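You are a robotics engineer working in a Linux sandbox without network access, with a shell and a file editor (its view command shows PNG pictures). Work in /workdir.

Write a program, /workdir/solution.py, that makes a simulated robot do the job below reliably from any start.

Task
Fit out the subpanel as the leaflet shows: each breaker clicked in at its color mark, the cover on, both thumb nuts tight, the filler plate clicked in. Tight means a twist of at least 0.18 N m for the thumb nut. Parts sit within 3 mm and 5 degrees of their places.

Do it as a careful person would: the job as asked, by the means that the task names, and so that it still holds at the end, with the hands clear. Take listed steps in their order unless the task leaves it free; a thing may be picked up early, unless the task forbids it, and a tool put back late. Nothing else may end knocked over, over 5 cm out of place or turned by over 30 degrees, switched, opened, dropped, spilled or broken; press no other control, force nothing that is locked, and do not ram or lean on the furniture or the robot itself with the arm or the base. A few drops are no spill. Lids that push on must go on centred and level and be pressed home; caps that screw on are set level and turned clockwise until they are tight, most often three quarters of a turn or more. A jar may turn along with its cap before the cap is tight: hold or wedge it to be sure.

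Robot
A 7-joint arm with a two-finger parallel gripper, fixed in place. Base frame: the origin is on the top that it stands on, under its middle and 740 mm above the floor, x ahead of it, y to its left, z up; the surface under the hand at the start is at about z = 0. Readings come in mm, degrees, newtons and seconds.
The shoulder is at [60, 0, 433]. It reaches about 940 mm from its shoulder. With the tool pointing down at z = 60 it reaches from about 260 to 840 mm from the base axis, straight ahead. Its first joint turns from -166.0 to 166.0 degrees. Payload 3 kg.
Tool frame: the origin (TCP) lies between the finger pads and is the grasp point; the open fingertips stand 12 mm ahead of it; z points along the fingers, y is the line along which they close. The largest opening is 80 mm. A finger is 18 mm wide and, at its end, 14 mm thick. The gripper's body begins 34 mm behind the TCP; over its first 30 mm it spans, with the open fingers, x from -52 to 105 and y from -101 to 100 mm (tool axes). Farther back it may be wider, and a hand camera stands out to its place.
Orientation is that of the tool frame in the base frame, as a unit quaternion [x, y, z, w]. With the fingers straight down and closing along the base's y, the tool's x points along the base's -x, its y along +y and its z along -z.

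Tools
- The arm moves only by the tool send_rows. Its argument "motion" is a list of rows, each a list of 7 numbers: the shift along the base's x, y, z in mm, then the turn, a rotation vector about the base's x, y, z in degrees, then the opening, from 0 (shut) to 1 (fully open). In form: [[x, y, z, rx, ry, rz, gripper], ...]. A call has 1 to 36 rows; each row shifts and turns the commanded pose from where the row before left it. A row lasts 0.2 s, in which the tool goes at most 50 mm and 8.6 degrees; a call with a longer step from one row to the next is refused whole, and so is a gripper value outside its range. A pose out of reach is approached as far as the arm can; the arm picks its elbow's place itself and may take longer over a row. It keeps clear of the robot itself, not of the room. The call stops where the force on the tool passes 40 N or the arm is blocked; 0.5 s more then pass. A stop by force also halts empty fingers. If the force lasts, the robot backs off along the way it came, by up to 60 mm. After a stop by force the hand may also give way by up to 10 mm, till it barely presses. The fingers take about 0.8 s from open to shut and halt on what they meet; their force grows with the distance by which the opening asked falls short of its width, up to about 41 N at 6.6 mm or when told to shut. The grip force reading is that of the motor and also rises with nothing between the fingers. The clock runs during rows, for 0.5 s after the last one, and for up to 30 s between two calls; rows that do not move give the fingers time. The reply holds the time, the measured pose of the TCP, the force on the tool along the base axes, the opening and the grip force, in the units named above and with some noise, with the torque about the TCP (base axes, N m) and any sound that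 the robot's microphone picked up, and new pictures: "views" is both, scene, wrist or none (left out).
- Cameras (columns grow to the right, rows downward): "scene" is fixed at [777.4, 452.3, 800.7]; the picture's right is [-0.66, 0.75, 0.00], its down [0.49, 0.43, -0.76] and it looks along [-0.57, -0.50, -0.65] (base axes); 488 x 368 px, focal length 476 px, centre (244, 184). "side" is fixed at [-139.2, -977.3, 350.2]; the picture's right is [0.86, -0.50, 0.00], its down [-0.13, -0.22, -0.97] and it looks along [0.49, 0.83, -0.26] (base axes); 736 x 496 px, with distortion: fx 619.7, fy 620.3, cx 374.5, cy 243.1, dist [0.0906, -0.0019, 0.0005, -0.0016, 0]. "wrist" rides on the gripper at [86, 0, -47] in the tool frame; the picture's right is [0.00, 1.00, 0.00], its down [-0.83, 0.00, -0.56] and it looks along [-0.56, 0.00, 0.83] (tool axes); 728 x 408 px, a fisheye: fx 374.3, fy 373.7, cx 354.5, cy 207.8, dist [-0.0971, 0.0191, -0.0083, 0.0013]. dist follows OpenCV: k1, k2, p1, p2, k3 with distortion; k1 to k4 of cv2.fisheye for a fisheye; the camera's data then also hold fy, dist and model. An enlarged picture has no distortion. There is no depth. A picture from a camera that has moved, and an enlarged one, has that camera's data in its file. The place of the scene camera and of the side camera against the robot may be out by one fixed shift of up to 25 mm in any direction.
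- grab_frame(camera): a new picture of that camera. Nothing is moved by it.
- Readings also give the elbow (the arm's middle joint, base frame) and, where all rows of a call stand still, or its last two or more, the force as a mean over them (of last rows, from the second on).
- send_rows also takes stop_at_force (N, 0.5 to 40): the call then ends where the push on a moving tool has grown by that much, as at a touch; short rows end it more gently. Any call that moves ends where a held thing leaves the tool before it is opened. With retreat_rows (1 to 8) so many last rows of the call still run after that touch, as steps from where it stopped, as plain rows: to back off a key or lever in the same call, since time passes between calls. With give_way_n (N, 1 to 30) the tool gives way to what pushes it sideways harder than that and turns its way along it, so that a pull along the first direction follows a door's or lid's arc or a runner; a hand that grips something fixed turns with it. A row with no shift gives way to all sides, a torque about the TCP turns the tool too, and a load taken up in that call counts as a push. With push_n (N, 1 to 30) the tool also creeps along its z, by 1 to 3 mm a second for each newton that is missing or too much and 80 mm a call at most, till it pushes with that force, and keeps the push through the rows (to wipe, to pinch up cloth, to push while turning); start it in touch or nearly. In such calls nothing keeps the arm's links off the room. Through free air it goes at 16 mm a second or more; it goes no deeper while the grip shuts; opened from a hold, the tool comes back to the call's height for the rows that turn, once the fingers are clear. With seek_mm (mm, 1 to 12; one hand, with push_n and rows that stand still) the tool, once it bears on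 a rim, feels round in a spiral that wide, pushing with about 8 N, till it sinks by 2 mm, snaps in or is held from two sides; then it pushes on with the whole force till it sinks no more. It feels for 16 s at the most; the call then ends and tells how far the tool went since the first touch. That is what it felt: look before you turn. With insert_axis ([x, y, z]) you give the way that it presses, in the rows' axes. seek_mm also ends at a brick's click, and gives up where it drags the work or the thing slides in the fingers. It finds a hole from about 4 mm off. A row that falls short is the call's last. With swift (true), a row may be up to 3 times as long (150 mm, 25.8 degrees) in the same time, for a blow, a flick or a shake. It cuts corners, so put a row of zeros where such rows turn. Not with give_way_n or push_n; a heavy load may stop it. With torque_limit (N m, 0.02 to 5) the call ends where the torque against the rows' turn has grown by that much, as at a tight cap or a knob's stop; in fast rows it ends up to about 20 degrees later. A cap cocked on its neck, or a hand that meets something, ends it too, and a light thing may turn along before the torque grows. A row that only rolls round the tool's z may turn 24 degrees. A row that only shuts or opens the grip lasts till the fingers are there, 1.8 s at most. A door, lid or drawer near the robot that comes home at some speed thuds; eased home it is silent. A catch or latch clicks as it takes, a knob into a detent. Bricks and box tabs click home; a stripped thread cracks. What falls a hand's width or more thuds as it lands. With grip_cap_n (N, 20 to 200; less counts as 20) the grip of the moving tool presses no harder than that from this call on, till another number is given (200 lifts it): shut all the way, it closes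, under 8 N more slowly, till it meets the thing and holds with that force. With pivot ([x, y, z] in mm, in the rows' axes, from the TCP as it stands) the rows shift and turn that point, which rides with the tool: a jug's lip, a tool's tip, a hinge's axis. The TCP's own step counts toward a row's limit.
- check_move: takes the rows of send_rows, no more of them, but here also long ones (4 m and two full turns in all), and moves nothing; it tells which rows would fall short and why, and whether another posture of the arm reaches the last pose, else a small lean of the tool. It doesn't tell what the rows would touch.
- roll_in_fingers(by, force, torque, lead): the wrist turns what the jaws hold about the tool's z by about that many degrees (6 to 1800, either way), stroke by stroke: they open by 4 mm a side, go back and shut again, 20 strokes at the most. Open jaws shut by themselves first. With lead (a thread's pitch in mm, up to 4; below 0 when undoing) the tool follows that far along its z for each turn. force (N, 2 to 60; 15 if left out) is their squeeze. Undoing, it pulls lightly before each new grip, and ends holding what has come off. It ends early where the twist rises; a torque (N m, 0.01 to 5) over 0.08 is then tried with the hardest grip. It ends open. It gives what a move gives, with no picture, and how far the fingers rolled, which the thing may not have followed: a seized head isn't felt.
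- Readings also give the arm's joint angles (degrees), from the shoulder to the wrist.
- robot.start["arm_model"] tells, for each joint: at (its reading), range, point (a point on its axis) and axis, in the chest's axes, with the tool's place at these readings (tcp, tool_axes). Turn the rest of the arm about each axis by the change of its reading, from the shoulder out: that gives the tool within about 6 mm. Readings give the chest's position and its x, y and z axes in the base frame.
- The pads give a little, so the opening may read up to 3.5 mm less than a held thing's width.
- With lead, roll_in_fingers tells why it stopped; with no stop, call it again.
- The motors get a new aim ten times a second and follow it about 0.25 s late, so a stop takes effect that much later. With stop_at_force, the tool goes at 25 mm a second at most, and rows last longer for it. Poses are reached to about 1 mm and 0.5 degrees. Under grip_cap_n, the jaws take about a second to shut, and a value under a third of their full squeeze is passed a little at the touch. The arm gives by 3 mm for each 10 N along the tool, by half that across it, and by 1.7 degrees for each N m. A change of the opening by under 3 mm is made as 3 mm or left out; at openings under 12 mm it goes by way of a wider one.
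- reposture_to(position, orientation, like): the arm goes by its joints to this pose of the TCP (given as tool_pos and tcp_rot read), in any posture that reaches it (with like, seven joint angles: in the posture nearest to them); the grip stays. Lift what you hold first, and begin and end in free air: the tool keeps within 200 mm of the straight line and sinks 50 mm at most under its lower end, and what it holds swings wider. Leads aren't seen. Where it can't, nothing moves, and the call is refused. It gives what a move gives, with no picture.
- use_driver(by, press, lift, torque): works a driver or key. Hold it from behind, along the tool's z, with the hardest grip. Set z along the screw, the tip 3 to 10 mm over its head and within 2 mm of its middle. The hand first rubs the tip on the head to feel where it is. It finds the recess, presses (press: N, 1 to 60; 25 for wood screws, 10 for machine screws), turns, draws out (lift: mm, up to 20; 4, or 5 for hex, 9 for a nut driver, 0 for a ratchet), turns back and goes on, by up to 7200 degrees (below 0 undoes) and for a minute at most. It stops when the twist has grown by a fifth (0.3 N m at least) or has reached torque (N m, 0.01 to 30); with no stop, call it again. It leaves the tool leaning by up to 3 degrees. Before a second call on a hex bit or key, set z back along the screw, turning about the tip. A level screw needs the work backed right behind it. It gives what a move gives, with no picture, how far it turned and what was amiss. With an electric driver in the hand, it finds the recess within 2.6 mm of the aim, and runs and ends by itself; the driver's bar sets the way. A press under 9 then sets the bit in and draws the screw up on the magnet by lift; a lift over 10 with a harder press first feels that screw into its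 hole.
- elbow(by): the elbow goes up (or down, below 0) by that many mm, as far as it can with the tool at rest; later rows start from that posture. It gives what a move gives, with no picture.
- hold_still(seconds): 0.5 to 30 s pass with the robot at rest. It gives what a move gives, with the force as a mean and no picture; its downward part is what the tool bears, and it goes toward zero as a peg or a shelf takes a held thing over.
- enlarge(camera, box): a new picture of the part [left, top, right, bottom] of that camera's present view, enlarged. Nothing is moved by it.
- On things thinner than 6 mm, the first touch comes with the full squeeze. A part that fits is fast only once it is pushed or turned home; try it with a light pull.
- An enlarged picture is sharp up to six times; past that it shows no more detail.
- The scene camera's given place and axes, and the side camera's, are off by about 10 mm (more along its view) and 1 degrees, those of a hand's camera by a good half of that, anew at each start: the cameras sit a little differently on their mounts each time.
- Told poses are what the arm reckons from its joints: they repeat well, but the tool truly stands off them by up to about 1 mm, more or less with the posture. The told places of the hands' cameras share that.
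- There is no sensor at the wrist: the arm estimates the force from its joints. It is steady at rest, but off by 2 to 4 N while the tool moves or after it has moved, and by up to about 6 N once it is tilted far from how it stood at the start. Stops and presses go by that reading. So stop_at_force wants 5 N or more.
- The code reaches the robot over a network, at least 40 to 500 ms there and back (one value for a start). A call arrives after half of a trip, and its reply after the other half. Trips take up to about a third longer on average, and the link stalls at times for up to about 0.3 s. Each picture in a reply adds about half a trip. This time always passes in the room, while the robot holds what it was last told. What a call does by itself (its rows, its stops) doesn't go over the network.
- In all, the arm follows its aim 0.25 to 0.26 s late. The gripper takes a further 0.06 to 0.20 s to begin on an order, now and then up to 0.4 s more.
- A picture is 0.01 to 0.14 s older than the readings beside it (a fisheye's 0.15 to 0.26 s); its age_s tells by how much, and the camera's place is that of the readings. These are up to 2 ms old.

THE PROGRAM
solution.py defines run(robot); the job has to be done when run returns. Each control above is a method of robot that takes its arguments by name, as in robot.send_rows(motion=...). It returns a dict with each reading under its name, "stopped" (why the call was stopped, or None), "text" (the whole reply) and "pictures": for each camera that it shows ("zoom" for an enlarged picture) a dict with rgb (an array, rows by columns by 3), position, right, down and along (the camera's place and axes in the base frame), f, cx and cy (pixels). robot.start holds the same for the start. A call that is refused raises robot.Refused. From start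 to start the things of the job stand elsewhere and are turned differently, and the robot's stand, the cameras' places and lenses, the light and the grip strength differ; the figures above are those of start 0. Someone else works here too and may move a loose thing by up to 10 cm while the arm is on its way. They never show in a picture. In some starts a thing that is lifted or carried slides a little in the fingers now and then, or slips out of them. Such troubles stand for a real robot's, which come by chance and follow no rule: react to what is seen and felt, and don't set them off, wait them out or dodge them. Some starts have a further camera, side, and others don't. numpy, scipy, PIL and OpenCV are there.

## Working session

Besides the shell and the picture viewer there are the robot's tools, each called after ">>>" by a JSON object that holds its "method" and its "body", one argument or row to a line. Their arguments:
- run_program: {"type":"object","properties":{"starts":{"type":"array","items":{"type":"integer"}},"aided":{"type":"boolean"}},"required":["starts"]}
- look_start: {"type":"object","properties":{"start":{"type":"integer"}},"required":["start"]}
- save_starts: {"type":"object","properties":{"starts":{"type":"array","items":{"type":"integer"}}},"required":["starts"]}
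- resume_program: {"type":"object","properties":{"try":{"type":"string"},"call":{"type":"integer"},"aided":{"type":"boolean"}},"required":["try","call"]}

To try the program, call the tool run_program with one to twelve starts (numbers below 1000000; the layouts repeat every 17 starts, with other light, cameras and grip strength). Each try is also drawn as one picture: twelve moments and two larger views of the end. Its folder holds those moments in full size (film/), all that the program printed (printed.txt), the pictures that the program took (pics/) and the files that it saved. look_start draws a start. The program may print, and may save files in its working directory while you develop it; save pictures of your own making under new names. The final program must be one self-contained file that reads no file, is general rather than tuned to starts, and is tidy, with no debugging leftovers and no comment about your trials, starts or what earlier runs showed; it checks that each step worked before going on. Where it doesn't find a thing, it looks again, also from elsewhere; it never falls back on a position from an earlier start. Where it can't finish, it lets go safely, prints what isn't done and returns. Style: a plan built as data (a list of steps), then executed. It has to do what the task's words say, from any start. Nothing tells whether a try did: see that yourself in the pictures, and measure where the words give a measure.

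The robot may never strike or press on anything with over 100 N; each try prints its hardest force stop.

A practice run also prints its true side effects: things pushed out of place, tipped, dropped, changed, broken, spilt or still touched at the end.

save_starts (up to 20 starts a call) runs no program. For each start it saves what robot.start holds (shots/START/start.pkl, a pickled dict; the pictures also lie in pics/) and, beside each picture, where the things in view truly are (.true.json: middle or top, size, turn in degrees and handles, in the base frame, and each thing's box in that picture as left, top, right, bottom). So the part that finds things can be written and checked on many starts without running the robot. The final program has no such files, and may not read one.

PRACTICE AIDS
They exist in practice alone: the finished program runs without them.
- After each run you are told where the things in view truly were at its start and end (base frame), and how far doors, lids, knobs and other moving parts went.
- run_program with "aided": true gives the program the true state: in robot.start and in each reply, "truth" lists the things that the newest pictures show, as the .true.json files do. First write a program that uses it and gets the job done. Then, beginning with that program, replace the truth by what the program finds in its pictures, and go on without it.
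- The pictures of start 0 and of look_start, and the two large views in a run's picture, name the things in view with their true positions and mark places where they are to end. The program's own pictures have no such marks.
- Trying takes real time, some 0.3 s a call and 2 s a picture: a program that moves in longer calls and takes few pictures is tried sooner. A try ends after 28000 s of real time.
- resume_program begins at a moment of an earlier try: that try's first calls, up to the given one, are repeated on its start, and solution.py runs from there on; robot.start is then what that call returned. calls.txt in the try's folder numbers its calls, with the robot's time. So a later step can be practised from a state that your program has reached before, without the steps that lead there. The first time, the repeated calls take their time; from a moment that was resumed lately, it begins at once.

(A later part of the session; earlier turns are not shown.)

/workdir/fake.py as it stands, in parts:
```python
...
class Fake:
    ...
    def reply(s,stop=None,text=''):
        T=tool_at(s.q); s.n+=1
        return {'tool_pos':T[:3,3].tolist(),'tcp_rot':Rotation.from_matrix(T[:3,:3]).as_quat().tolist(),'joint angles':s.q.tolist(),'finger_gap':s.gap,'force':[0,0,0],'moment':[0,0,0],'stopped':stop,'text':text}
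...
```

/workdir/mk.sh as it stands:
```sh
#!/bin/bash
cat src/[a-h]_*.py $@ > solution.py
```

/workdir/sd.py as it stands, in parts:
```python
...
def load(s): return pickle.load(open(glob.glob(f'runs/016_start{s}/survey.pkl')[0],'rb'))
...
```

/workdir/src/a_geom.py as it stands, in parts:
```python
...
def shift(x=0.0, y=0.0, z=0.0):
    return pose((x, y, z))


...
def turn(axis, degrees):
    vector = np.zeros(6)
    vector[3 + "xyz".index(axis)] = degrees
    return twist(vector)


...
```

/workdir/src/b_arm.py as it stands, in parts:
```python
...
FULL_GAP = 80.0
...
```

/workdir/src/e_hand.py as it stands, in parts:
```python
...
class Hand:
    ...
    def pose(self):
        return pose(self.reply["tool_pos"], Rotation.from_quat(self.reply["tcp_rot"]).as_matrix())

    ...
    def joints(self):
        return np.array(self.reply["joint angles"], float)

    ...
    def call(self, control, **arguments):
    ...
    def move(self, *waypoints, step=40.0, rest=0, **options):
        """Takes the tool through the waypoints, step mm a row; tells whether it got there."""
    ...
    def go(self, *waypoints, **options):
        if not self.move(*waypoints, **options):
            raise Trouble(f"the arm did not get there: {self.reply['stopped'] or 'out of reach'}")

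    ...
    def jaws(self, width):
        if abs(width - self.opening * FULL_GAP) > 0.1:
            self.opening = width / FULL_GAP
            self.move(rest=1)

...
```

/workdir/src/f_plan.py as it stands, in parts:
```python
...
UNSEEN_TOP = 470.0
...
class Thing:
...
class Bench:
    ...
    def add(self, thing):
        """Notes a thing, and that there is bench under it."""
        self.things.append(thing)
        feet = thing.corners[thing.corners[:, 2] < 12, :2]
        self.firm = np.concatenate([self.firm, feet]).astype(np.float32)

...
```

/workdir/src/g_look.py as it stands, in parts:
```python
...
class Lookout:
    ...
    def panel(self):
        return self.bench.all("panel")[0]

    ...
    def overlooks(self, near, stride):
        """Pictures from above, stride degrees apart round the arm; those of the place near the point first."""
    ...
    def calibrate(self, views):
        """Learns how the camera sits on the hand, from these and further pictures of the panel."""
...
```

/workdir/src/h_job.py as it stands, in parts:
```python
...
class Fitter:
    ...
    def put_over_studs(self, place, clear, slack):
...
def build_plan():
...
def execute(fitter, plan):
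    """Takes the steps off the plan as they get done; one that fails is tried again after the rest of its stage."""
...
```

```bash
cd /workdir && cat > ex.py <<'EOF'
start=int(os.getcwd().split('start')[-1])
L=pickle.load(open('/workdir/layouts.pkl','rb'))[start%17]
lk=f.lookout
def lite():
    hand.go(shift(z=max(0, UNSEEN_TOP + 60 - hand.aim[2, 3])) @ hand.aim)
    for k,T in L: f.bench.add(Thing(k,T))
    lk.calibrate([next(lk.overlooks(lk.panel.middle,38))])
lite()
def nut(self,place,aside):
    self.put_over_studs(place, 7, 1.6)
    self.held.pose, self.held = place, None
    for by in (900,900):
        r=hand.call("roll_in_fingers", by=by, force=20, torque=0.22, lead=1.0); print(r['text'])
    for k in range(7):
        hand.aim, hand.opening = hand.pose, hand.gap / FULL_GAP
        j=hand.joints[6]; print('j7',j)
        hand.move(hand.aim@turn('z',-150-j)); hand.move(rest=3); print('open',hand.reply['moment'])
        hand.jaws(0); hand.move(rest=3); print('shut',hand.reply['moment'],hand.gap,hand.reply['grasp_force'])
        big=0
        for n in range(12):
            hand.move(hand.aim@turn('z',16),rest=2); m=hand.reply['moment']; print('  ',round(hand.joints[6]),m,hand.pose[2,3],hand.gap,hand.reply['stopped'])
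            big+=abs(m[2])>.2
            if big>6: break
        hand.jaws(39)
        if big>6: break
    for t in (0.22,0.26):
        r=hand.call("roll_in_fingers", by=360, force=40, torque=t, lead=1.0); print(r['text'])
plan=build_plan()[6:8]; plan[1].fasten=nut
_PLAN[:]=plan; execute(f,plan)
EOF
./mk.sh wrap.py; cat opt.json
```

```text
{"exp":"/workdir/ex.py"}
```

>>> {"method": "run_program", "body": {
  "starts": [1025,1026,1020],
  "aided": true
}}

```text
start 1025: the program ran to its end; ended at 409 s after 204 calls; force stops 0; side effects: none; picture: runs/022_start1025/film.png
truly, at the start (base frame, mm): subpanel cover middle [7.0, 339.0, 13.0], turned -15.0 degrees; fifteen-amp breaker middle [521.0, 117.0, 12.0], turned 90.0 degrees; twenty-amp breaker middle [617.0, 155.0, 38.0], turned -1.0 degrees; double breaker middle [549.0, 335.0, 25.0], turned -98.0 degrees; twenty-amp breaker middle [665.0, 335.0, 38.0], turned -19.0 degrees; fifteen-amp breaker middle [737.0, 512.0, 12.0], turned 125.0 degrees; ground fault breaker middle [713.0, 171.0, 12.0], turned -97.0 degrees; thumb nut middle [864.0, 205.0, 8.0], turned 165.0 degrees; thumb nut middle [796.0, 279.0, 8.0], turned 23.0 degrees; filler plate middle [771.0, 356.0, 13.0], turned 140.0 degrees
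truly, at the end (base frame, mm): subpanel cover middle [351.0, 309.0, 105.0], turned 0.0 degrees; fifteen-amp breaker middle [521.0, 117.0, 12.0], turned 90.0 degrees; twenty-amp breaker middle [617.0, 155.0, 38.0], turned -1.0 degrees; double breaker middle [549.0, 335.0, 25.0], turned -98.0 degrees; twenty-amp breaker middle [665.0, 335.0, 38.0], turned -19.0 degrees; fifteen-amp breaker middle [737.0, 512.0, 12.0], turned 125.0 degrees; ground fault breaker middle [713.0, 171.0, 12.0], turned -97.0 degrees; thumb nut middle [864.0, 205.0, 8.0], turned 165.0 degrees; thumb nut middle [245.0, 372.0, 104.0], turned -16.0 degrees; filler plate middle [771.0, 356.0, 13.0], turned 140.0 degrees; subpanel leaflet middle [296.0, 608.0, 133.0], turned -1.0 degrees

start 1026: the program ran to its end; ended at 421 s after 205 calls; force stops 1, the hardest at 40 N; side effects: none; picture: runs/022_start1026/film.png
truly, at the start (base frame, mm): subpanel cover middle [243.0, 105.0, 13.0], turned -89.0 degrees; fifteen-amp breaker middle [125.0, -424.0, 12.0], turned 76.0 degrees; twenty-amp breaker middle [248.0, -552.0, 38.0], turned -89.0 degrees; double breaker middle [357.0, -470.0, 25.0], turned 53.0 degrees; twenty-amp breaker middle [351.0, -567.0, 38.0], turned -79.0 degrees; fifteen-amp breaker middle [467.0, -592.0, 12.0], turned 89.0 degrees; ground fault breaker middle [112.0, -551.0, 37.0], turned -58.0 degrees; thumb nut middle [217.0, -597.0, 8.0], turned -164.0 degrees; thumb nut middle [362.0, -623.0, 8.0], turned 133.0 degrees; filler plate middle [393.0, -765.0, 13.0], turned -77.0 degrees
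truly, at the end (base frame, mm): subpanel cover middle [310.0, -251.0, 105.0], turned -90.0 degrees; fifteen-amp breaker middle [125.0, -424.0, 12.0], turned 76.0 degrees; twenty-amp breaker middle [248.0, -552.0, 38.0], turned -89.0 degrees; double breaker middle [357.0, -470.0, 25.0], turned 53.0 degrees; twenty-amp breaker middle [351.0, -567.0, 38.0], turned -79.0 degrees; fifteen-amp breaker middle [467.0, -592.0, 12.0], turned 89.0 degrees; ground fault breaker middle [112.0, -551.0, 37.0], turned -58.0 degrees; thumb nut middle [217.0, -597.0, 8.0], turned -164.0 degrees; thumb nut middle [372.0, -145.0, 103.0], turned -100.0 degrees; filler plate middle [393.0, -765.0, 13.0], turned -77.0 degrees; subpanel leaflet middle [554.0, -268.0, 133.0], turned -85.0 degrees

start 1020: the program ran to its end; ended at 385 s after 185 calls; force stops 0; side effects: none; picture: runs/022_start1020/film.png
truly, at the start (base frame, mm): subpanel cover middle [279.0, 275.0, 13.0], turned -91.0 degrees; fifteen-amp breaker middle [137.0, -273.0, 37.0], turned -75.0 degrees; twenty-amp breaker middle [247.0, -337.0, 12.0], turned -93.0 degrees; double breaker middle [411.0, -265.0, 37.0], turned -87.0 degrees; twenty-amp breaker middle [375.0, -375.0, 12.0], turned 164.0 degrees; fifteen-amp breaker middle [493.0, -396.0, 12.0], turned -10.0 degrees; ground fault breaker middle [184.0, -428.0, 37.0], turned -80.0 degrees; thumb nut middle [127.0, -514.0, 8.0], turned 18.0 degrees; thumb nut middle [377.0, -587.0, 8.0], turned 95.0 degrees; filler plate middle [233.0, -579.0, 13.0], turned 115.0 degrees; subpanel leaflet middle [572.0, -111.0, 133.0], turned -89.0 degrees
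truly, at the end (base frame, mm): subpanel cover middle [311.0, -51.0, 105.0], turned -90.0 degrees; fifteen-amp breaker middle [137.0, -273.0, 37.0], turned -75.0 degrees; twenty-amp breaker middle [247.0, -337.0, 12.0], turned -93.0 degrees; double breaker middle [411.0, -265.0, 37.0], turned -87.0 degrees; twenty-amp breaker middle [375.0, -375.0, 12.0], turned 164.0 degrees; fifteen-amp breaker middle [493.0, -396.0, 12.0], turned -10.0 degrees; ground fault breaker middle [184.0, -428.0, 37.0], turned -80.0 degrees; thumb nut middle [372.0, 55.0, 103.0], turned -102.0 degrees; thumb nut middle [377.0, -587.0, 8.0], turned 95.0 degrees; filler plate middle [233.0, -579.0, 13.0], turned 115.0 degrees; subpanel leaflet middle [572.0, -111.0, 133.0], turned -89.0 degrees
```

```bash
cd /workdir; for s in 1025 1026 1020; do echo == $s; grep -v -e '^tcp_rot' -e '^joint' -e '^elbow' -e '^chest' -e '^clock' -e '^force' -e ' align ' -e '^$' -e 'roll_in_fingers \[' runs/022_start$s/log.txt | cut -c1-220; done
```

```text
== 1025
[21 t35 p7] LEG the cover final cost 19 tilt 0 w 10 [  7. 339.  12.] -> [350. 310.  92.] [ 94.  15.   2. 159.  -5.   5. -64.] 0.3s
[25 t42 p8] confirm True cover [0.62 0.53] moved [1.1 0.7] [  6.46 339.9   12.69] err [-0.5  0.9 -0.3]
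      #26 check_move ['every row is in reach']
[31 t52 p8] took gap 9.9 off [0.41 0.29 0.96 0.07 0.09 0.27]
[34 t58 p9] hold 0.47 tool-frame shift [-0.48  0.26 -1.05] turn [-0.  -0.2  0.3]
[39 t65 p9] lower -0.4 off [0.4  0.52] [-0.7  0.5 -2.7]
[42 t68 p9] STEP the cover True real 185
[42 t68 p9] LEG the left thumb nut stage cost 51 tilt 13 w 25 [796. 279.   8.] -> [ 75. 400.   0.] [  27.   63.   -6.   67.   -9.   45. -112.] 0.4s
[46 t73 p10] confirm True thumb nut [0.95 0.39] moved [0.9 0. ] [795.85 279.85   8.  ] err [-0.1  0.9 -0. ]
      #47 check_move ['every row is in reach']
[52 t83 p10] took gap 25.2 off [-0.06  0.07  0.21  0.01  0.07  0.08]
[55 t92 p11] hold 0.52 tool-frame shift [-0.41 -0.12 -0.43] turn [-0.   0.2 -0. ]
[58 t99 p11] lower -0.82 off [-0.3  0.2] [-0.2 -0.2  2.3]
[61 t102 p11] LEG the left thumb nut final cost 15 tilt 0 w 25 [ 75. 400.   8.] -> [246. 373. 101.] [ 88.  18.   0. 154.  -0.   9.  88.] 0.1s
[65 t108 p12] confirm True thumb nut [0.92 0.42] moved [1.3 0. ] [ 76.3  400.16   7.99] err [ 1.3  1.2 -0. ]
      #66 check_move ['every row is in reach']
[71 t117 p12] took gap 25.2 off [-0.4  -0.06  0.19  0.    0.11 -0.35]
[74 t122 p13] hold 0.49 tool-frame shift [-0.64  0.17  0.11] turn [0.  0.2 0. ]
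[79 t127 p13] lower 0.0 off [-0.27 -0.57] [-0.4 -0.4  2.7]
tool_pos: [245.5, 372.4, 113.7]
mean force: [0.82, 0.42, -0.3]
moment: [-0.02, 0.04, -0.13]
finger_gap: 40.1
grasp_force: 0.0
fingers rolled: 900.0
strokes: 6
tool_pos: [245.3, 372.5, 110.4]
mean force: [1.79, 1.03, 1.33]
moment: [-0.11, 0.09, -0.04]
finger_gap: 38.8
grasp_force: 0.1
fingers rolled: 900.0
strokes: 6
j7 59.8
      #82 send_rows ['out of reach, approached as far as the arm can: row 14 (row 14: joint 7 at its end (1 is at the shoulder); short by 0.0 mm and 3.0 degrees)']
open [-0.02, 0.05, -0.04]
shut [-0.03, 0.04, 0.02] 25.2 37.9
      #86 send_rows ['out of reach, approached as far as the arm can: row 1 (row 1: joint 7 at its end (1 is at the shoulder); short by 0.0 mm and 8.0 degrees)']
   119 [-0.03, 0.06, -0.01] 110.5 25.2 None
      #87 send_rows ['out of reach, approached as far as the arm can: row 1 (row 1: joint 7 at its end (1 is at the shoulder); short by 0.0 mm and 8.0 degrees)']
   119 [-0.03, 0.06, -0.02] 110.5 25.2 None
      #88 send_rows ['out of reach, approached as far as the arm can: row 1 (row 1: joint 7 at its end (1 is at the shoulder); short by 0.0 mm and 8.0 degrees)']
   119 [-0.04, 0.05, 0.0] 110.5 25.2 None
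      #89 send_rows ['out of reach, approached as far as the arm can: row 1 (row 1: joint 7 at its end (1 is at the shoulder); short by 0.0 mm and 8.0 degrees)']
   119 [-0.03, 0.06, 0.01] 110.5 25.2 None
      #90 send_rows ['out of reach, approached as far as the arm can: row 1 (row 1: joint 7 at its end (1 is at the shoulder); short by 0.0 mm and 8.0 degrees)']
   119 [-0.03, 0.04, 0.0] 110.5 25.2 None
      #91 send_rows ['out of reach, approached as far as the arm can: row 1 (row 1: joint 7 at its end (1 is at the shoulder); short by 0.0 mm and 8.0 degrees)']
   119 [-0.03, 0.04, 0.0] 110.5 25.2 None
      #92 send_rows ['out of reach, approached as far as the arm can: row 1 (row 1: joint 7 at its end (1 is at the shoulder); short by 0.0 mm and 8.0 degrees)']
   119 [-0.04, 0.04, 0.0] 110.5 25.2 None
      #93 send_rows ['out of reach, approached as far as the arm can: row 1 (row 1: joint 7 at its end (1 is at the shoulder); short by 0.0 mm and 8.0 degrees)']
   119 [-0.04, 0.04, -0.01] 110.5 25.2 None
      #94 send_rows ['out of reach, approached as far as the arm can: row 1 (row 1: joint 7 at its end (1 is at the shoulder); short by 0.0 mm and 8.0 degrees)']
   119 [-0.04, 0.04, -0.01] 110.5 25.2 None
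      #95 send_rows ['out of reach, approached as far as the arm can: row 1 (row 1: joint 7 at its end (1 is at the shoulder); short by 0.0 mm and 8.0 degrees)']
   119 [-0.03, 0.04, -0.01] 110.5 25.2 None
      #96 send_rows ['out of reach, approached as far as the arm can: row 1 (row 1: joint 7 at its end (1 is at the shoulder); short by 0.0 mm and 8.0 degrees)']
   119 [-0.04, 0.04, -0.01] 110.5 25.2 None
      #97 send_rows ['out of reach, approached as far as the arm can: row 1 (row 1: joint 7 at its end (1 is at the shoulder); short by 0.0 mm and 8.0 degrees)']
   119 [-0.04, 0.03, -0.01] 110.5 25.2 None
j7 119.1
      #99 send_rows ['out of reach, approached as far as the arm can: row 1 (row 1: joint 7 at its end (1 is at the shoulder); short by 0.0 mm and 8.0 degrees)']
open [-0.04, 0.04, -0.01]
shut [-0.05, 0.06, 0.02] 25.2 38.0
      #103 send_rows ['out of reach, approached as far as the arm can: row 1 (row 1: joint 7 at its end (1 is at the shoulder); short by 0.0 mm and 8.0 degrees)']
   119 [-0.02, 0.07, -0.01] 110.4 25.2 None
      #104 send_rows ['out of reach, approached as far as the arm can: row 1 (row 1: joint 7 at its end (1 is at the shoulder); short by 0.0 mm and 8.0 degrees)']
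   119 [-0.04, 0.08, -0.03] 110.4 25.2 None
      #105 send_rows ['out of reach, approached as far as the arm can: row 1 (row 1: joint 7 at its end (1 is at the shoulder); short by 0.0 mm and 8.0 degrees)']
   119 [-0.04, 0.05, -0.02] 110.4 25.2 None
      #106 send_rows ['out of reach, approached as far as the arm can: row 1 (row 1: joint 7 at its end (1 is at the shoulder); short by 0.0 mm and 8.0 degrees)']
   119 [-0.04, 0.04, 0.0] 110.4 25.2 None
      #107 send_rows ['out of reach, approached as far as the arm can: row 1 (row 1: joint 7 at its end (1 is at the shoulder); short by 0.0 mm and 8.0 degrees)']
   119 [-0.04, 0.04, -0.01] 110.4 25.2 None
      #108 send_rows ['out of reach, approached as far as the arm can: row 1 (row 1: joint 7 at its end (1 is at the shoulder); short by 0.0 mm and 8.0 degrees)']
   119 [-0.04, 0.04, -0.01] 110.4 25.2 None
      #109 send_rows ['out of reach, approached as far as the arm can: row 1 (row 1: joint 7 at its end (1 is at the shoulder); short by 0.0 mm and 8.0 degrees)']
   119 [-0.05, 0.03, -0.01] 110.4 25.2 None
      #110 send_rows ['out of reach, approached as far as the arm can: row 1 (row 1: joint 7 at its end (1 is at the shoulder); short by 0.0 mm and 8.0 degrees)']
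   119 [-0.05, 0.03, -0.01] 110.4 25.2 None
      #111 send_rows ['out of reach, approached as far as the arm can: row 1 (row 1: joint 7 at its end (1 is at the shoulder); short by 0.0 mm and 8.0 degrees)']
   119 [-0.05, 0.03, -0.01] 110.4 25.2 None
      #112 send_rows ['out of reach, approached as far as the arm can: row 1 (row 1: joint 7 at its end (1 is at the shoulder); short by 0.0 mm and 8.0 degrees)']
   119 [-0.05, 0.05, -0.01] 110.4 25.2 None
      #113 send_rows ['out of reach, approached as far as the arm can: row 1 (row 1: joint 7 at its end (1 is at the shoulder); short by 0.0 mm and 8.0 degrees)']
   119 [-0.05, 0.04, -0.01] 110.4 25.2 None
      #114 send_rows ['out of reach, approached as far as the arm can: row 1 (row 1: joint 7 at its end (1 is at the shoulder); short by 0.0 mm and 8.0 degrees)']
   119 [-0.05, 0.05, -0.01] 110.4 25.2 None
j7 119.1
      #116 send_rows ['out of reach, approached as far as the arm can: row 1 (row 1: joint 7 at its end (1 is at the shoulder); short by 0.0 mm and 8.0 degrees)']
open [-0.05, 0.04, 0.01]
shut [-0.04, 0.05, -0.02] 25.2 37.8
      #120 send_rows ['out of reach, approached as far as the arm can: row 1 (row 1: joint 7 at its end (1 is at the shoulder); short by 0.0 mm and 8.0 degrees)']
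   119 [-0.04, 0.05, 0.0] 110.4 25.2 None
      #121 send_rows ['out of reach, approached as far as the arm can: row 1 (row 1: joint 7 at its end (1 is at the shoulder); short by 0.0 mm and 8.0 degrees)']
   119 [-0.05, 0.05, 0.0] 110.4 25.2 None
      #122 send_rows ['out of reach, approached as far as the arm can: row 1 (row 1: joint 7 at its end (1 is at the shoulder); short by 0.0 mm and 8.0 degrees)']
   119 [-0.05, 0.05, 0.0] 110.4 25.2 None
      #123 send_rows ['out of reach, approached as far as the arm can: row 1 (row 1: joint 7 at its end (1 is at the shoulder); short by 0.0 mm and 8.0 degrees)']
   119 [-0.04, 0.05, 0.01] 110.4 25.2 None
      #124 send_rows ['out of reach, approached as far as the arm can: row 1 (row 1: joint 7 at its end (1 is at the shoulder); short by 0.0 mm and 8.0 degrees)']
   119 [-0.05, 0.05, 0.0] 110.4 25.2 None
      #125 send_rows ['out of reach, approached as far as the arm can: row 1 (row 1: joint 7 at its end (1 is at the shoulder); short by 0.0 mm and 8.0 degrees)']
   119 [-0.06, 0.05, 0.0] 110.4 25.2 None
      #126 send_rows ['out of reach, approached as far as the arm can: row 1 (row 1: joint 7 at its end (1 is at the shoulder); short by 0.0 mm and 8.0 degrees)']
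   119 [-0.06, 0.05, 0.0] 110.4 25.2 None
      #127 send_rows ['out of reach, approached as far as the arm can: row 1 (row 1: joint 7 at its end (1 is at the shoulder); short by 0.0 mm and 8.0 degrees)']
   119 [-0.06, 0.04, 0.0] 110.4 25.2 None
      #128 send_rows ['out of reach, approached as far as the arm can: row 1 (row 1: joint 7 at its end (1 is at the shoulder); short by 0.0 mm and 8.0 degrees)']
   119 [-0.07, 0.03, 0.01] 110.4 25.2 None
      #129 send_rows ['out of reach, approached as far as the arm can: row 1 (row 1: joint 7 at its end (1 is at the shoulder); short by 0.0 mm and 8.0 degrees)']
   119 [-0.06, 0.03, 0.01] 110.4 25.2 None
      #130 send_rows ['out of reach, approached as far as the arm can: row 1 (row 1: joint 7 at its end (1 is at the shoulder); short by 0.0 mm and 8.0 degrees)']
   119 [-0.07, 0.03, 0.01] 110.4 25.2 None
      #131 send_rows ['out of reach, approached as far as the arm can: row 1 (row 1: joint 7 at its end (1 is at the shoulder); short by 0.0 mm and 8.0 degrees)']
   119 [-0.06, 0.04, 0.0] 110.4 25.2 None
j7 119.1
      #133 send_rows ['out of reach, approached as far as the arm can: row 1 (row 1: joint 7 at its end (1 is at the shoulder); short by 0.0 mm and 8.0 degrees)']
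open [-0.05, 0.05, 0.0]
shut [-0.06, 0.01, 0.0] 25.2 38.4
      #137 send_rows ['out of reach, approached as far as the arm can: row 1 (row 1: joint 7 at its end (1 is at the shoulder); short by 0.0 mm and 8.0 degrees)']
   119 [-0.08, 0.02, 0.01] 110.4 25.2 None
      #138 send_rows ['out of reach, approached as far as the arm can: row 1 (row 1: joint 7 at its end (1 is at the shoulder); short by 0.0 mm and 5.0 degrees)']
   119 [-0.08, -0.11, -0.02] 110.4 25.2 None
      #139 send_rows ['out of reach, approached as far as the arm can: row 1 (row 1: joint 7 at its end (1 is at the shoulder); short by 0.0 mm and 5.0 degrees)']
   119 [-0.22, -0.23, 0.02] 110.4 25.2 None
      #140 send_rows ['out of reach, approached as far as the arm can: row 1 (row 1: joint 7 at its end (1 is at the shoulder); short by 0.0 mm and 5.0 degrees)']
   119 [0.0, -0.15, 0.03] 110.3 25.2 None
      #141 send_rows ['out of reach, approached as far as the arm can: row 1 (row 1: joint 7 at its end (1 is at the shoulder); short by 0.0 mm and 8.0 degrees)']
   119 [-0.21, -0.21, 0.04] 110.3 25.2 None
      #142 send_rows ['out of reach, approached as far as the arm can: row 1 (row 1: joint 7 at its end (1 is at the shoulder); short by 0.0 mm and 5.0 degrees)']
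   119 [-0.05, -0.42, -0.03] 110.3 25.2 None
      #143 send_rows ['out of reach, approached as far as the arm can: row 1 (row 1: joint 7 at its end (1 is at the shoulder); short by 0.0 mm and 8.0 degrees)']
   119 [-0.14, -0.1, 0.05] 110.3 25.2 None
      #144 send_rows ['out of reach, approached as far as the arm can: row 1 (row 1: joint 7 at its end (1 is at the shoulder); short by 0.0 mm and 8.0 degrees)']
   119 [-0.21, -0.58, 0.06] 110.3 25.2 None
      #145 send_rows ['out of reach, approached as far as the arm can: row 1 (row 1: joint 7 at its end (1 is at the shoulder); short by 0.0 mm and 8.0 degrees)']
   119 [-0.07, -0.15, -0.01] 110.3 25.2 None
      #146 send_rows ['out of reach, approached as far as the arm can: row 1 (row 1: joint 7 at its end (1 is at the shoulder); short by 0.0 mm and 5.0 degrees)']
   119 [-0.2, -0.16, -0.01] 110.3 25.2 None
      #147 send_rows ['out of reach, approached as far as the arm can: row 1 (row 1: joint 7 at its end (1 is at the shoulder); short by 0.0 mm and 5.0 degrees)']
   119 [-0.09, -0.28, -0.12] 110.4 25.2 None
      #148 send_rows ['out of reach, approached as far as the arm can: row 1 (row 1: joint 7 at its end (1 is at the shoulder); short by 0.0 mm and 8.0 degrees)']
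   119 [-0.15, -0.11, -0.03] 110.4 25.2 None
j7 118.4
      #150 send_rows ['out of reach, approached as far as the arm can: row 1 (row 1: joint 7 at its end (1 is at the shoulder); short by 0.0 mm and 8.0 degrees)']
open [-0.1, -0.22, -0.03]
shut [-0.08, -0.32, -0.08] 25.2 38.8
      #154 send_rows ['out of reach, approached as far as the arm can: row 1 (row 1: joint 7 at its end (1 is at the shoulder); short by 0.0 mm and 5.0 degrees)']
   119 [-0.08, -0.32, -0.08] 111.4 25.2 None
      #155 send_rows ['out of reach, approached as far as the arm can: row 1 (row 1: joint 7 at its end (1 is at the shoulder); short by 0.0 mm and 5.0 degrees)']
   119 [-0.08, -0.33, -0.08] 111.4 25.2 None
      #156 send_rows ['out of reach, approached as far as the arm can: row 1 (row 1: joint 7 at its end (1 is at the shoulder); short by 0.0 mm and 8.0 degrees)']
   119 [-0.07, -0.32, -0.08] 111.4 25.2 None
      #157 send_rows ['out of reach, approached as far as the arm can: row 1 (row 1: joint 7 at its end (1 is at the shoulder); short by 0.0 mm and 8.0 degrees)']
   119 [-0.08, -0.32, -0.08] 111.4 25.2 None
      #158 send_rows ['out of reach, approached as far as the arm can: row 1 (row 1: joint 7 at its end (1 is at the shoulder); short by 0.0 mm and 8.0 degrees)']
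   119 [-0.08, -0.33, -0.09] 111.4 25.2 None
      #159 send_rows ['out of reach, approached as far as the arm can: row 1 (row 1: joint 7 at its end (1 is at the shoulder); short by 0.0 mm and 8.0 degrees)']
   119 [-0.09, -0.33, -0.09] 111.4 25.2 None
      #160 send_rows ['out of reach, approached as far as the arm can: row 1 (row 1: joint 7 at its end (1 is at the shoulder); short by 0.0 mm and 8.0 degrees)']
   119 [-0.09, -0.33, -0.09] 111.4 25.2 None
      #161 send_rows ['out of reach, approached as far as the arm can: row 1 (row 1: joint 7 at its end (1 is at the shoulder); short by 0.0 mm and 8.0 degrees)']
   119 [-0.09, -0.33, -0.09] 111.4 25.2 None
      #162 send_rows ['out of reach, approached as far as the arm can: row 1 (row 1: joint 7 at its end (1 is at the shoulder); short by 0.0 mm and 8.0 degrees)']
   119 [-0.09, -0.34, -0.08] 111.4 25.2 None
      #163 send_rows ['out of reach, approached as far as the arm can: row 1 (row 1: joint 7 at its end (1 is at the shoulder); short by 0.0 mm and 8.0 degrees)']
   119 [-0.09, -0.34, -0.09] 111.4 25.2 None
< truncated lines 172-552 >
...s at the shoulder); short by 0.0 mm and 8.0 degrees)']
   120 [-0.19, 0.24, 0.0] 108.2 24.8 None
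      #93 send_rows ['out of reach, approached as far as the arm can: row 1 (row 1: joint 5, 7 at its end (1 is at the shoulder); short by 0.0 mm and 8.0 degrees)']
   120 [-0.06, -0.03, -0.01] 108.2 24.8 None
      #94 send_rows ['out of reach, approached as far as the arm can: row 1 (row 1: joint 5, 7 at its end (1 is at the shoulder); short by 0.0 mm and 8.0 degrees)']
   120 [-0.11, -0.04, 0.01] 108.2 24.8 None
      #95 send_rows ['out of reach, approached as far as the arm can: row 1 (row 1: joint 5, 7 at its end (1 is at the shoulder); short by 0.0 mm and 8.0 degrees)']
   120 [-0.25, 0.36, 0.03] 108.2 24.8 None
j7 119.6
      #97 send_rows ['out of reach, approached as far as the arm can: row 1 (row 1: joint 5, 7 at its end (1 is at the shoulder); short by 0.0 mm and 8.0 degrees)']
open [-0.22, 0.14, 0.02]
shut [-0.21, 0.12, 0.0] 24.8 38.5
      #101 send_rows ['out of reach, approached as far as the arm can: row 1 (row 1: joint 5, 7 at its end (1 is at the shoulder); short by 0.0 mm and 8.0 degrees)']
   120 [-0.22, 0.14, 0.01] 108.1 24.8 None
      #102 send_rows ['out of reach, approached as far as the arm can: row 1 (row 1: joint 5, 7 at its end (1 is at the shoulder); short by 0.0 mm and 8.0 degrees)']
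   120 [-0.21, 0.16, 0.0] 108.1 24.8 None
      #103 send_rows ['out of reach, approached as far as the arm can: row 1 (row 1: joint 5, 7 at its end (1 is at the shoulder); short by 0.0 mm and 8.0 degrees)']
   120 [-0.22, 0.14, 0.01] 108.1 24.8 None
      #104 send_rows ['out of reach, approached as far as the arm can: row 1 (row 1: joint 5, 7 at its end (1 is at the shoulder); short by 0.0 mm and 8.0 degrees)']
   120 [-0.22, 0.14, 0.0] 108.1 24.8 None
      #105 send_rows ['out of reach, approached as far as the arm can: row 1 (row 1: joint 5, 7 at its end (1 is at the shoulder); short by 0.0 mm and 8.0 degrees)']
   120 [-0.21, 0.15, 0.01] 108.1 24.8 None
      #106 send_rows ['out of reach, approached as far as the arm can: row 1 (row 1: joint 5, 7 at its end (1 is at the shoulder); short by 0.0 mm and 8.0 degrees)']
   120 [-0.21, 0.15, 0.01] 108.1 24.8 None
      #107 send_rows ['out of reach, approached as far as the arm can: row 1 (row 1: joint 5, 7 at its end (1 is at the shoulder); short by 0.0 mm and 8.0 degrees)']
   120 [-0.22, 0.13, 0.02] 108.1 24.8 None
      #108 send_rows ['out of reach, approached as far as the arm can: row 1 (row 1: joint 5, 7 at its end (1 is at the shoulder); short by 0.0 mm and 8.0 degrees)']
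   120 [-0.21, 0.13, 0.0] 108.1 24.8 None
      #109 send_rows ['out of reach, approached as far as the arm can: row 1 (row 1: joint 5, 7 at its end (1 is at the shoulder); short by 0.0 mm and 8.0 degrees)']
   120 [-0.23, 0.14, 0.02] 108.1 24.8 None
      #110 send_rows ['out of reach, approached as far as the arm can: row 1 (row 1: joint 5, 7 at its end (1 is at the shoulder); short by 0.0 mm and 8.0 degrees)']
   120 [-0.22, 0.15, 0.0] 108.1 24.8 None
      #111 send_rows ['out of reach, approached as far as the arm can: row 1 (row 1: joint 5, 7 at its end (1 is at the shoulder); short by 0.0 mm and 8.0 degrees)']
   120 [-0.23, 0.13, 0.01] 108.1 24.8 None
      #112 send_rows ['out of reach, approached as far as the arm can: row 1 (row 1: joint 5, 7 at its end (1 is at the shoulder); short by 0.0 mm and 8.0 degrees)']
   120 [-0.22, 0.16, 0.02] 108.1 24.8 None
j7 119.9
      #114 send_rows ['out of reach, approached as far as the arm can: row 1 (row 1: joint 5, 7 at its end (1 is at the shoulder); short by 0.0 mm and 8.0 degrees)']
open [-0.25, 0.15, -0.05]
shut [-0.28, 0.1, -0.06] 24.8 37.9
      #118 send_rows ['out of reach, approached as far as the arm can: row 1 (row 1: joint 5, 7 at its end (1 is at the shoulder); short by 0.0 mm and 5.0 degrees)']
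   120 [-0.24, 0.07, -0.07] 108.2 24.8 None
      #119 send_rows ['out of reach, approached as far as the arm can: row 1 (row 1: joint 5, 7 at its end (1 is at the shoulder); short by 0.0 mm and 8.0 degrees)']
   119 [-0.26, 0.11, -0.05] 108.2 24.8 None
      #120 send_rows ['out of reach, approached as far as the arm can: row 1 (row 1: joint 5, 7 at its end (1 is at the shoulder); short by 0.0 mm and 8.0 degrees)']
   119 [-0.23, 0.23, -0.05] 108.2 24.8 None
      #121 send_rows ['out of reach, approached as far as the arm can: row 1 (row 1: joint 5, 7 at its end (1 is at the shoulder); short by 0.0 mm and 8.0 degrees)']
   119 [-0.31, 0.33, -0.04] 108.2 24.8 None
      #122 send_rows ['out of reach, approached as far as the arm can: row 1 (row 1: joint 5, 7 at its end (1 is at the shoulder); short by 0.0 mm and 8.0 degrees)']
   119 [-0.26, 0.35, -0.02] 108.2 24.8 None
      #123 send_rows ['out of reach, approached as far as the arm can: row 1 (row 1: joint 5, 7 at its end (1 is at the shoulder); short by 0.0 mm and 8.0 degrees)']
   119 [-0.12, 0.03, -0.11] 108.2 24.8 None
      #124 send_rows ['out of reach, approached as far as the arm can: row 1 (row 1: joint 5, 7 at its end (1 is at the shoulder); short by 0.0 mm and 8.0 degrees)']
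   119 [-0.14, 0.0, -0.09] 108.2 24.8 None
      #125 send_rows ['out of reach, approached as far as the arm can: row 1 (row 1: joint 5, 7 at its end (1 is at the shoulder); short by 0.0 mm and 8.0 degrees)']
   119 [-0.32, 0.07, -0.07] 108.2 24.8 None
      #126 send_rows ['out of reach, approached as far as the arm can: row 1 (row 1: joint 5, 7 at its end (1 is at the shoulder); short by 0.0 mm and 8.0 degrees)']
   119 [-0.36, 0.27, -0.1] 108.2 24.8 None
      #127 send_rows ['out of reach, approached as far as the arm can: row 1 (row 1: joint 5, 7 at its end (1 is at the shoulder); short by 0.0 mm and 8.0 degrees)']
   119 [-0.22, 0.33, -0.08] 108.2 24.8 None
      #128 send_rows ['out of reach, approached as far as the arm can: row 1 (row 1: joint 5, 7 at its end (1 is at the shoulder); short by 0.0 mm and 8.0 degrees)']
   119 [-0.08, 0.2, -0.09] 108.2 24.8 None
      #129 send_rows ['out of reach, approached as far as the arm can: row 1 (row 1: joint 5, 7 at its end (1 is at the shoulder); short by 0.0 mm and 8.0 degrees)']
   119 [-0.01, -0.02, -0.07] 108.2 24.8 None
j7 119.4
      #131 send_rows ['out of reach, approached as far as the arm can: row 1 (row 1: joint 5, 7 at its end (1 is at the shoulder); short by 0.0 mm and 7.0 degrees)']
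open [-0.06, 0.07, -0.03]
shut [0.01, -0.08, 0.01] 24.8 38.2
      #135 send_rows ['out of reach, approached as far as the arm can: row 1 (row 1: joint 5, 7 at its end (1 is at the shoulder); short by 0.0 mm and 8.0 degrees)']
   119 [-0.03, -0.09, 0.02] 108.2 24.8 None
      #136 send_rows ['out of reach, approached as far as the arm can: row 1 (row 1: joint 5, 7 at its end (1 is at the shoulder); short by 0.0 mm and 8.0 degrees)']
   119 [-0.06, -0.01, -0.02] 108.2 24.8 None
      #137 send_rows ['out of reach, approached as far as the arm can: row 1 (row 1: joint 5, 7 at its end (1 is at the shoulder); short by 0.0 mm and 8.0 degrees)']
   119 [-0.17, 0.27, 0.03] 108.2 24.8 None
      #138 send_rows ['out of reach, approached as far as the arm can: row 1 (row 1: joint 5, 7 at its end (1 is at the shoulder); short by 0.0 mm and 8.0 degrees)']
   119 [-0.1, 0.11, 0.04] 108.2 24.8 None
      #139 send_rows ['out of reach, approached as far as the arm can: row 1 (row 1: joint 5, 7 at its end (1 is at the shoulder); short by 0.0 mm and 8.0 degrees)']
   119 [-0.01, -0.07, 0.01] 108.2 24.8 None
      #140 send_rows ['out of reach, approached as far as the arm can: row 1 (row 1: joint 5, 7 at its end (1 is at the shoulder); short by 0.0 mm and 8.0 degrees)']
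   119 [0.02, -0.05, -0.03] 108.2 24.8 None
      #141 send_rows ['out of reach, approached as far as the arm can: row 1 (row 1: joint 5, 7 at its end (1 is at the shoulder); short by 0.0 mm and 8.0 degrees)']
   119 [-0.13, 0.17, -0.01] 108.2 24.8 None
      #142 send_rows ['out of reach, approached as far as the arm can: row 1 (row 1: joint 5, 7 at its end (1 is at the shoulder); short by 0.0 mm and 8.0 degrees)']
   119 [-0.17, 0.31, 0.01] 108.2 24.8 None
      #143 send_rows ['out of reach, approached as far as the arm can: row 1 (row 1: joint 5, 7 at its end (1 is at the shoulder); short by 0.0 mm and 8.0 degrees)']
   119 [0.03, 0.03, 0.02] 108.1 24.8 None
      #144 send_rows ['out of reach, approached as far as the arm can: row 1 (row 1: joint 5, 7 at its end (1 is at the shoulder); short by 0.0 mm and 8.0 degrees)']
   119 [-0.04, -0.1, -0.04] 108.1 24.8 None
      #145 send_rows ['out of reach, approached as far as the arm can: row 1 (row 1: joint 5, 7 at its end (1 is at the shoulder); short by 0.0 mm and 8.0 degrees)']
   119 [-0.15, 0.27, -0.01] 108.1 24.8 None
      #146 send_rows ['out of reach, approached as far as the arm can: row 1 (row 1: joint 5, 7 at its end (1 is at the shoulder); short by 0.0 mm and 8.0 degrees)']
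   119 [-0.2, 0.21, 0.01] 108.1 24.8 None
j7 119.4
      #148 send_rows ['out of reach, approached as far as the arm can: row 1 (row 1: joint 5, 7 at its end (1 is at the shoulder); short by 0.0 mm and 8.0 degrees)']
open [-0.15, -0.05, 0.01]
shut [-0.15, -0.04, 0.0] 24.8 37.9
      #152 send_rows ['out of reach, approached as far as the arm can: row 1 (row 1: joint 5, 7 at its end (1 is at the shoulder); short by 0.0 mm and 8.0 degrees)']
   119 [-0.13, -0.03, 0.01] 108.1 24.8 None
      #153 send_rows ['out of reach, approached as far as the arm can: row 1 (row 1: joint 5, 7 at its end (1 is at the shoulder); short by 0.0 mm and 8.0 degrees)']
   119 [-0.14, -0.03, 0.01] 108.1 24.8 None
      #154 send_rows ['out of reach, approached as far as the arm can: row 1 (row 1: joint 5, 7 at its end (1 is at the shoulder); short by 0.0 mm and 8.0 degrees)']
   119 [-0.13, -0.04, 0.02] 108.1 24.8 None
      #155 send_rows ['out of reach, approached as far as the arm can: row 1 (row 1: joint 5, 7 at its end (1 is at the shoulder); short by 0.0 mm and 8.0 degrees)']
   119 [-0.15, -0.04, -0.01] 108.1 24.8 None
      #156 send_rows ['out of reach, approached as far as the arm can: row 1 (row 1: joint 5, 7 at its end (1 is at the shoulder); short by 0.0 mm and 8.0 degrees)']
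   119 [-0.15, -0.05, 0.01] 108.1 24.8 None
      #157 send_rows ['out of reach, approached as far as the arm can: row 1 (row 1: joint 5, 7 at its end (1 is at the shoulder); short by 0.0 mm and 8.0 degrees)']
   119 [-0.13, -0.06, 0.02] 108.1 24.8 None
      #158 send_rows ['out of reach, approached as far as the arm can: row 1 (row 1: joint 5, 7 at its end (1 is at the shoulder); short by 0.0 mm and 8.0 degrees)']
   119 [-0.15, -0.03, 0.0] 108.1 24.8 None
      #159 send_rows ['out of reach, approached as far as the arm can: row 1 (row 1: joint 5, 7 at its end (1 is at the shoulder); short by 0.0 mm and 8.0 degrees)']
   119 [-0.14, -0.04, -0.01] 108.1 24.8 None
      #160 send_rows ['out of reach, approached as far as the arm can: row 1 (row 1: joint 5, 7 at its end (1 is at the shoulder); short by 0.0 mm and 8.0 degrees)']
   119 [-0.14, -0.04, 0.0] 108.1 24.8 None
      #161 send_rows ['out of reach, approached as far as the arm can: row 1 (row 1: joint 5, 7 at its end (1 is at the shoulder); short by 0.0 mm and 8.0 degrees)']
   119 [-0.16, -0.04, 0.0] 108.1 24.8 None
      #162 send_rows ['out of reach, approached as far as the arm can: row 1 (row 1: joint 5, 7 at its end (1 is at the shoulder); short by 0.0 mm and 8.0 degrees)']
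   119 [-0.15, -0.03, 0.01] 108.1 24.8 None
      #163 send_rows ['out of reach, approached as far as the arm can: row 1 (row 1: joint 5, 7 at its end (1 is at the shoulder); short by 0.0 mm and 8.0 degrees)']
   119 [-0.15, -0.04, -0.01] 108.1 24.8 None
j7 119.4
      #165 send_rows ['out of reach, approached as far as the arm can: row 1 (row 1: joint 5, 7 at its end (1 is at the shoulder); short by 0.0 mm and 8.0 degrees)']
open [-0.13, -0.06, 0.0]
shut [-0.15, -0.05, 0.01] 24.8 37.9
      #169 send_rows ['out of reach, approached as far as the arm can: row 1 (row 1: joint 5, 7 at its end (1 is at the shoulder); short by 0.0 mm and 8.0 degrees)']
   119 [-0.17, -0.06, 0.0] 108.1 24.8 None
      #170 send_rows ['out of reach, approached as far as the arm can: row 1 (row 1: joint 5, 7 at its end (1 is at the shoulder); short by 0.0 mm and 8.0 degrees)']
   119 [-0.15, -0.07, 0.01] 108.1 24.8 None
      #171 send_rows ['out of reach, approached as far as the arm can: row 1 (row 1: joint 5, 7 at its end (1 is at the shoulder); short by 0.0 mm and 8.0 degrees)']
   119 [-0.16, -0.07, -0.01] 108.1 24.8 None
      #172 send_rows ['out of reach, approached as far as the arm can: row 1 (row 1: joint 5, 7 at its end (1 is at the shoulder); short by 0.0 mm and 8.0 degrees)']
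   119 [-0.16, -0.06, -0.01] 108.1 24.8 None
      #173 send_rows ['out of reach, approached as far as the arm can: row 1 (row 1: joint 5, 7 at its end (1 is at the shoulder); short by 0.0 mm and 8.0 degrees)']
   119 [-0.15, -0.06, -0.01] 108.1 24.8 None
      #174 send_rows ['out of reach, approached as far as the arm can: row 1 (row 1: joint 5, 7 at its end (1 is at the shoulder); short by 0.0 mm and 8.0 degrees)']
   119 [-0.15, -0.05, 0.01] 108.1 24.8 None
      #175 send_rows ['out of reach, approached as far as the arm can: row 1 (row 1: joint 5, 7 at its end (1 is at the shoulder); short by 0.0 mm and 8.0 degrees)']
   119 [-0.14, -0.05, 0.0] 108.1 24.8 None
      #176 send_rows ['out of reach, approached as far as the arm can: row 1 (row 1: joint 5, 7 at its end (1 is at the shoulder); short by 0.0 mm and 8.0 degrees)']
   119 [-0.14, -0.04, -0.01] 108.1 24.8 None
      #177 send_rows ['out of reach, approached as far as the arm can: row 1 (row 1: joint 5, 7 at its end (1 is at the shoulder); short by 0.0 mm and 8.0 degrees)']
   119 [-0.14, -0.06, 0.02] 108.1 24.8 None
      #178 send_rows ['out of reach, approached as far as the arm can: row 1 (row 1: joint 5, 7 at its end (1 is at the shoulder); short by 0.0 mm and 8.0 degrees)']
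   119 [-0.16, -0.04, 0.01] 108.1 24.8 None
      #179 send_rows ['out of reach, approached as far as the arm can: row 1 (row 1: joint 5, 7 at its end (1 is at the shoulder); short by 0.0 mm and 8.0 degrees)']
   119 [-0.14, -0.05, 0.0] 108.1 24.8 None
      #180 send_rows ['out of reach, approached as far as the arm can: row 1 (row 1: joint 5, 7 at its end (1 is at the shoulder); short by 0.0 mm and 8.0 degrees)']
   119 [-0.14, -0.05, -0.01] 108.1 24.8 None
tool_pos: [371.6, 54.5, 110.4]
mean force: [-1.06, 0.46, -0.1]
moment: [-0.12, -0.05, 0.06]
finger_gap: 38.9
grasp_force: 0.1
fingers rolled: 265.0
strokes: 4
stopped: the twist at the wrist rose to the torque asked for
tool_pos: [371.3, 54.5, 110.6]
mean force: [-0.73, 0.65, 0.33]
moment: [-0.19, -0.1, 0.04]
finger_gap: 38.9
grasp_force: 0.2
fingers rolled: 1.0
strokes: 2
stopped: the twist at the wrist rose to the torque asked for
[185 t385 p11] STEP the left thumb nut True real 1422
```

```bash
cd /workdir && for s in 1025 1026 1020; do echo == $s; grep -e 'roll_in_fingers' runs/022_start$s/moves.txt | cut -c1-260; grep -e lower -e feel -e '40 N' runs/022_start$s/log.txt | cut -c1-200;  done; echo; grep roll_in runs/021_start1025/moves.txt | cut -c1-250; grep roll_in runs/021_start1026/moves.txt | cut -c1-250; grep -n "JOINT\|LIMIT\|RANGE" src/b_arm.py | head
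```

```text
== 1025
   #80 188.3 roll_in_fingers 0  {'by': 900, 'force': 20, 'torque': 0.22, 'lead': 1.0} -> [245.5, 372.4, 113.7] F[0.7, 0.5, -0.4] gap 40.1 ['fingers rolled: 900.0', 'strokes: 6']
   #81 250.2 roll_in_fingers 0  {'by': 900, 'force': 20, 'torque': 0.22, 'lead': 1.0} -> [245.3, 372.5, 110.4] F[1.8, 1.0, 1.3] gap 38.8 ['fingers rolled: 900.0', 'strokes: 6']
   #201 384.0 roll_in_fingers 0  {'by': 360, 'force': 40, 'torque': 0.22, 'lead': 1.0} -> [244.6, 372.8, 110.8] F[-1.6, 1.8, 1.3] gap 25.2 ['fingers rolled: 0.0', 'strokes: 3', 'stopped: the arm has no room for the strokes']
   #202 406.5 roll_in_fingers 0  {'by': 360, 'force': 40, 'torque': 0.26, 'lead': 1.0} -> [244.6, 372.7, 110.6] F[-1.5, 1.9, 1.2] gap 25.2 ['fingers rolled: 0.0', 'strokes: 3', 'stopped: the arm has no room for the strokes']
[39 t65 p9] lower -0.4 off [0.4  0.52] [-0.7  0.5 -2.7]
[58 t99 p11] lower -0.82 off [-0.3  0.2] [-0.2 -0.2  2.3]
[79 t127 p13] lower 0.0 off [-0.27 -0.57] [-0.4 -0.4  2.7]
== 1026
   #81 190.3 roll_in_fingers 0  {'by': 900, 'force': 20, 'torque': 0.22, 'lead': 1.0} -> [372.0, -145.0, 113.0] F[-0.8, 2.1, 2.4] gap 39.6 ['fingers rolled: 900.0', 'strokes: 6']
   #82 253.1 roll_in_fingers 0  {'by': 900, 'force': 20, 'torque': 0.22, 'lead': 1.0} -> [371.9, -144.8, 110.9] F[-1.2, 0.6, 1.9] gap 40.6 ['fingers rolled: 900.0', 'strokes: 7']
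   #202 405.8 roll_in_fingers 0  {'by': 360, 'force': 40, 'torque': 0.22, 'lead': 1.0} -> [371.2, -145.6, 114.0] F[-1.1, 0.7, 1.3] gap 38.6 ['fingers rolled: 87.0', 'strokes: 3', 'stopped: the twist at the wrist rose to the torque asked for']
   #203 419.0 roll_in_fingers 0  {'by': 360, 'force': 40, 'torque': 0.26, 'lead': 1.0} -> [370.2, -145.4, 114.6] F[-0.3, 0.3, 1.5] gap 38.6 ['fingers rolled: 1.0', 'strokes: 2', 'stopped: the twist at the wrist rose to the torque asked for']
[39 t63 p9] lower -0.4 off [-0.04 -0.56] [-1.9  0.5 -3.7]
[59 t101 p11] lower 0.08 off [0.8 0. ] [-0.7 -0.6  0.8]
[80 t130 p13] lower -0.1 off [-0.43 -0.06] [-1.   0.1  2.8]
      #112 send_rows ['stopped in row 2: the force on the tool passed its limit at 40 N (the readings are from after the stop); the commanded pose is now the measured one']
   119 [0.02, -0.02, -0.01] 110.8 24.8 stopped in row 2: the force on the tool passed its limit at 40 N (the readings are from after the stop); the commanded pose is now the measured one
stops so far: 1, the hardest at 40 N
stops so far: 1, the hardest at 40 N
== 1020
   #61 157.3 roll_in_fingers 0  {'by': 900, 'force': 20, 'torque': 0.22, 'lead': 1.0} -> [372.0, 54.9, 112.5] F[-0.1, 0.0, 0.7] gap 39.6 ['fingers rolled: 900.0', 'strokes: 6']
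   #62 218.7 roll_in_fingers 0  {'by': 900, 'force': 20, 'torque': 0.22, 'lead': 1.0} -> [371.9, 55.1, 109.3] F[0.3, 0.5, 0.1] gap 40.6 ['fingers rolled: 900.0', 'strokes: 6']
   #182 370.8 roll_in_fingers 0  {'by': 360, 'force': 40, 'torque': 0.22, 'lead': 1.0} -> [371.6, 54.5, 110.4] F[-0.6, 0.1, 0.3] gap 38.9 ['fingers rolled: 265.0', 'strokes: 4', 'stopped: the twist at the wrist rose to the torque asked for']
   #183 383.0 roll_in_fingers 0  {'by': 360, 'force': 40, 'torque': 0.26, 'lead': 1.0} -> [371.3, 54.5, 110.6] F[-0.6, 0.6, 0.4] gap 38.9 ['fingers rolled: 1.0', 'strokes: 2', 'stopped: the twist at the wrist rose to the torque asked for']
[39 t63 p9] lower 0.4 off [-0.06  0.77] [-0.5  1.1 -4.1]
[60 t97 p11] lower -0.8 off [0.19 0.39] [-0.7  1.2  1.2]

   #407 712.1 roll_in_fingers 0  {'by': 1080, 'force': 20, 'torque': 0.3, 'lead': 1.0} -> [245.0, 372.9, 112.8] F[-0.9, 0.0, 1.9] gap 39.4 ['fingers rolled: 980.0', 'strokes: 6']
   #408 773.5 roll_in_fingers 0  {'by': 1080, 'force': 20, 'torque': 0.3, 'lead': 1.0} -> [244.8, 372.6, 111.6] F[-1.3, 2.8, 2.0] gap 39.8 ['fingers rolled: 900.0', 'strokes: 6']
   #409 836.7 roll_in_fingers 0  {'by': 1080, 'force': 20, 'torque': 0.3, 'lead': 1.0} -> [245.2, 372.2, 110.7] F[-1.0, 1.4, -0.2] gap 39.1 ['fingers rolled: 554.0', 'strokes: 7']
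   #410 908.1 roll_in_fingers 0  {'by': 1080, 'force': 20, 'torque': 0.3, 'lead': 1.0} -> [245.1, 372.4, 110.6] F[0.3, 1.1, 0.4] gap 38.8 ['fingers rolled: 631.0', 'strokes: 10']
   #411 979.3 roll_in_fingers 0  {'by': 1080, 'force': 20, 'torque': 0.3, 'lead': 1.0} -> [245.9, 369.8, 112.4] F[-1.0, 0.7, 3.2] gap 39.4 ['fingers rolled: 851.0', 'strokes: 8']
   #393 725.6 roll_in_fingers 0  {'by': 1080, 'force': 20, 'torque': 0.3, 'lead': 1.0} -> [372.3, -144.9, 114.2] F[-0.5, 3.0, 1.9] gap 38.9 ['fingers rolled: 1050.0', 'strokes: 7']
   #394 786.2 roll_in_fingers 0  {'by': 1080, 'force': 20, 'torque': 0.3, 'lead': 1.0} -> [371.2, -145.2, 111.5] F[-0.6, 1.0, 2.3] gap 38.9 ['fingers rolled: 900.0', 'strokes: 6']
   #395 836.3 roll_in_fingers 0  {'by': 1080, 'force': 20, 'torque': 0.3, 'lead': 1.0} -> [372.1, -145.3, 111.4] F[0.2, 0.9, 2.0] gap 38.6 ['fingers rolled: 381.0', 'strokes: 6', 'stopped: the twist at the wrist rose to the torque asked for']
   #417 945.9 roll_in_fingers 0  {'by': 1080, 'force': 20, 'torque': 0.3, 'lead': 1.0} -> [372.0, -355.1, 115.0] F[0.8, 0.8, 2.0] gap 38.9 ['fingers rolled: 1000.0', 'strokes: 7']
   #418 1006.6 roll_in_fingers 0  {'by': 1080, 'force': 20, 'torque': 0.3, 'lead': 1.0} -> [372.0, -355.3, 112.2] F[-0.2, 1.3, 2.8] gap 38.9 ['fingers rolled: 900.0', 'strokes: 6']
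   #419 1072.1 roll_in_fingers 0  {'by': 1080, 'force': 20, 'torque': 0.3, 'lead': 1.0} -> [372.1, -355.0, 112.3] F[-1.1, 0.2, 1.6] gap 38.6 ['fingers rolled: 424.0', 'strokes: 8', 'stopped: the twist at the wrist rose to the torque asked for']
12:JOINT_RANGE = np.array([[-164, 164], [-99, 99], [-164, 164], [33, 173.5],
65:    return np.minimum(joints - JOINT_RANGE[:, 0], JOINT_RANGE[:, 1] - joints).min(-1)
70:    roll = np.arange(JOINT_RANGE[6, 0] + 1, JOINT_RANGE[6, 1], step)
135:            joints = np.clip(wanted, *JOINT_RANGE.T)
152:    slack = np.minimum(joints - JOINT_RANGE[:, 0], JOINT_RANGE[:, 1] - joints)
```

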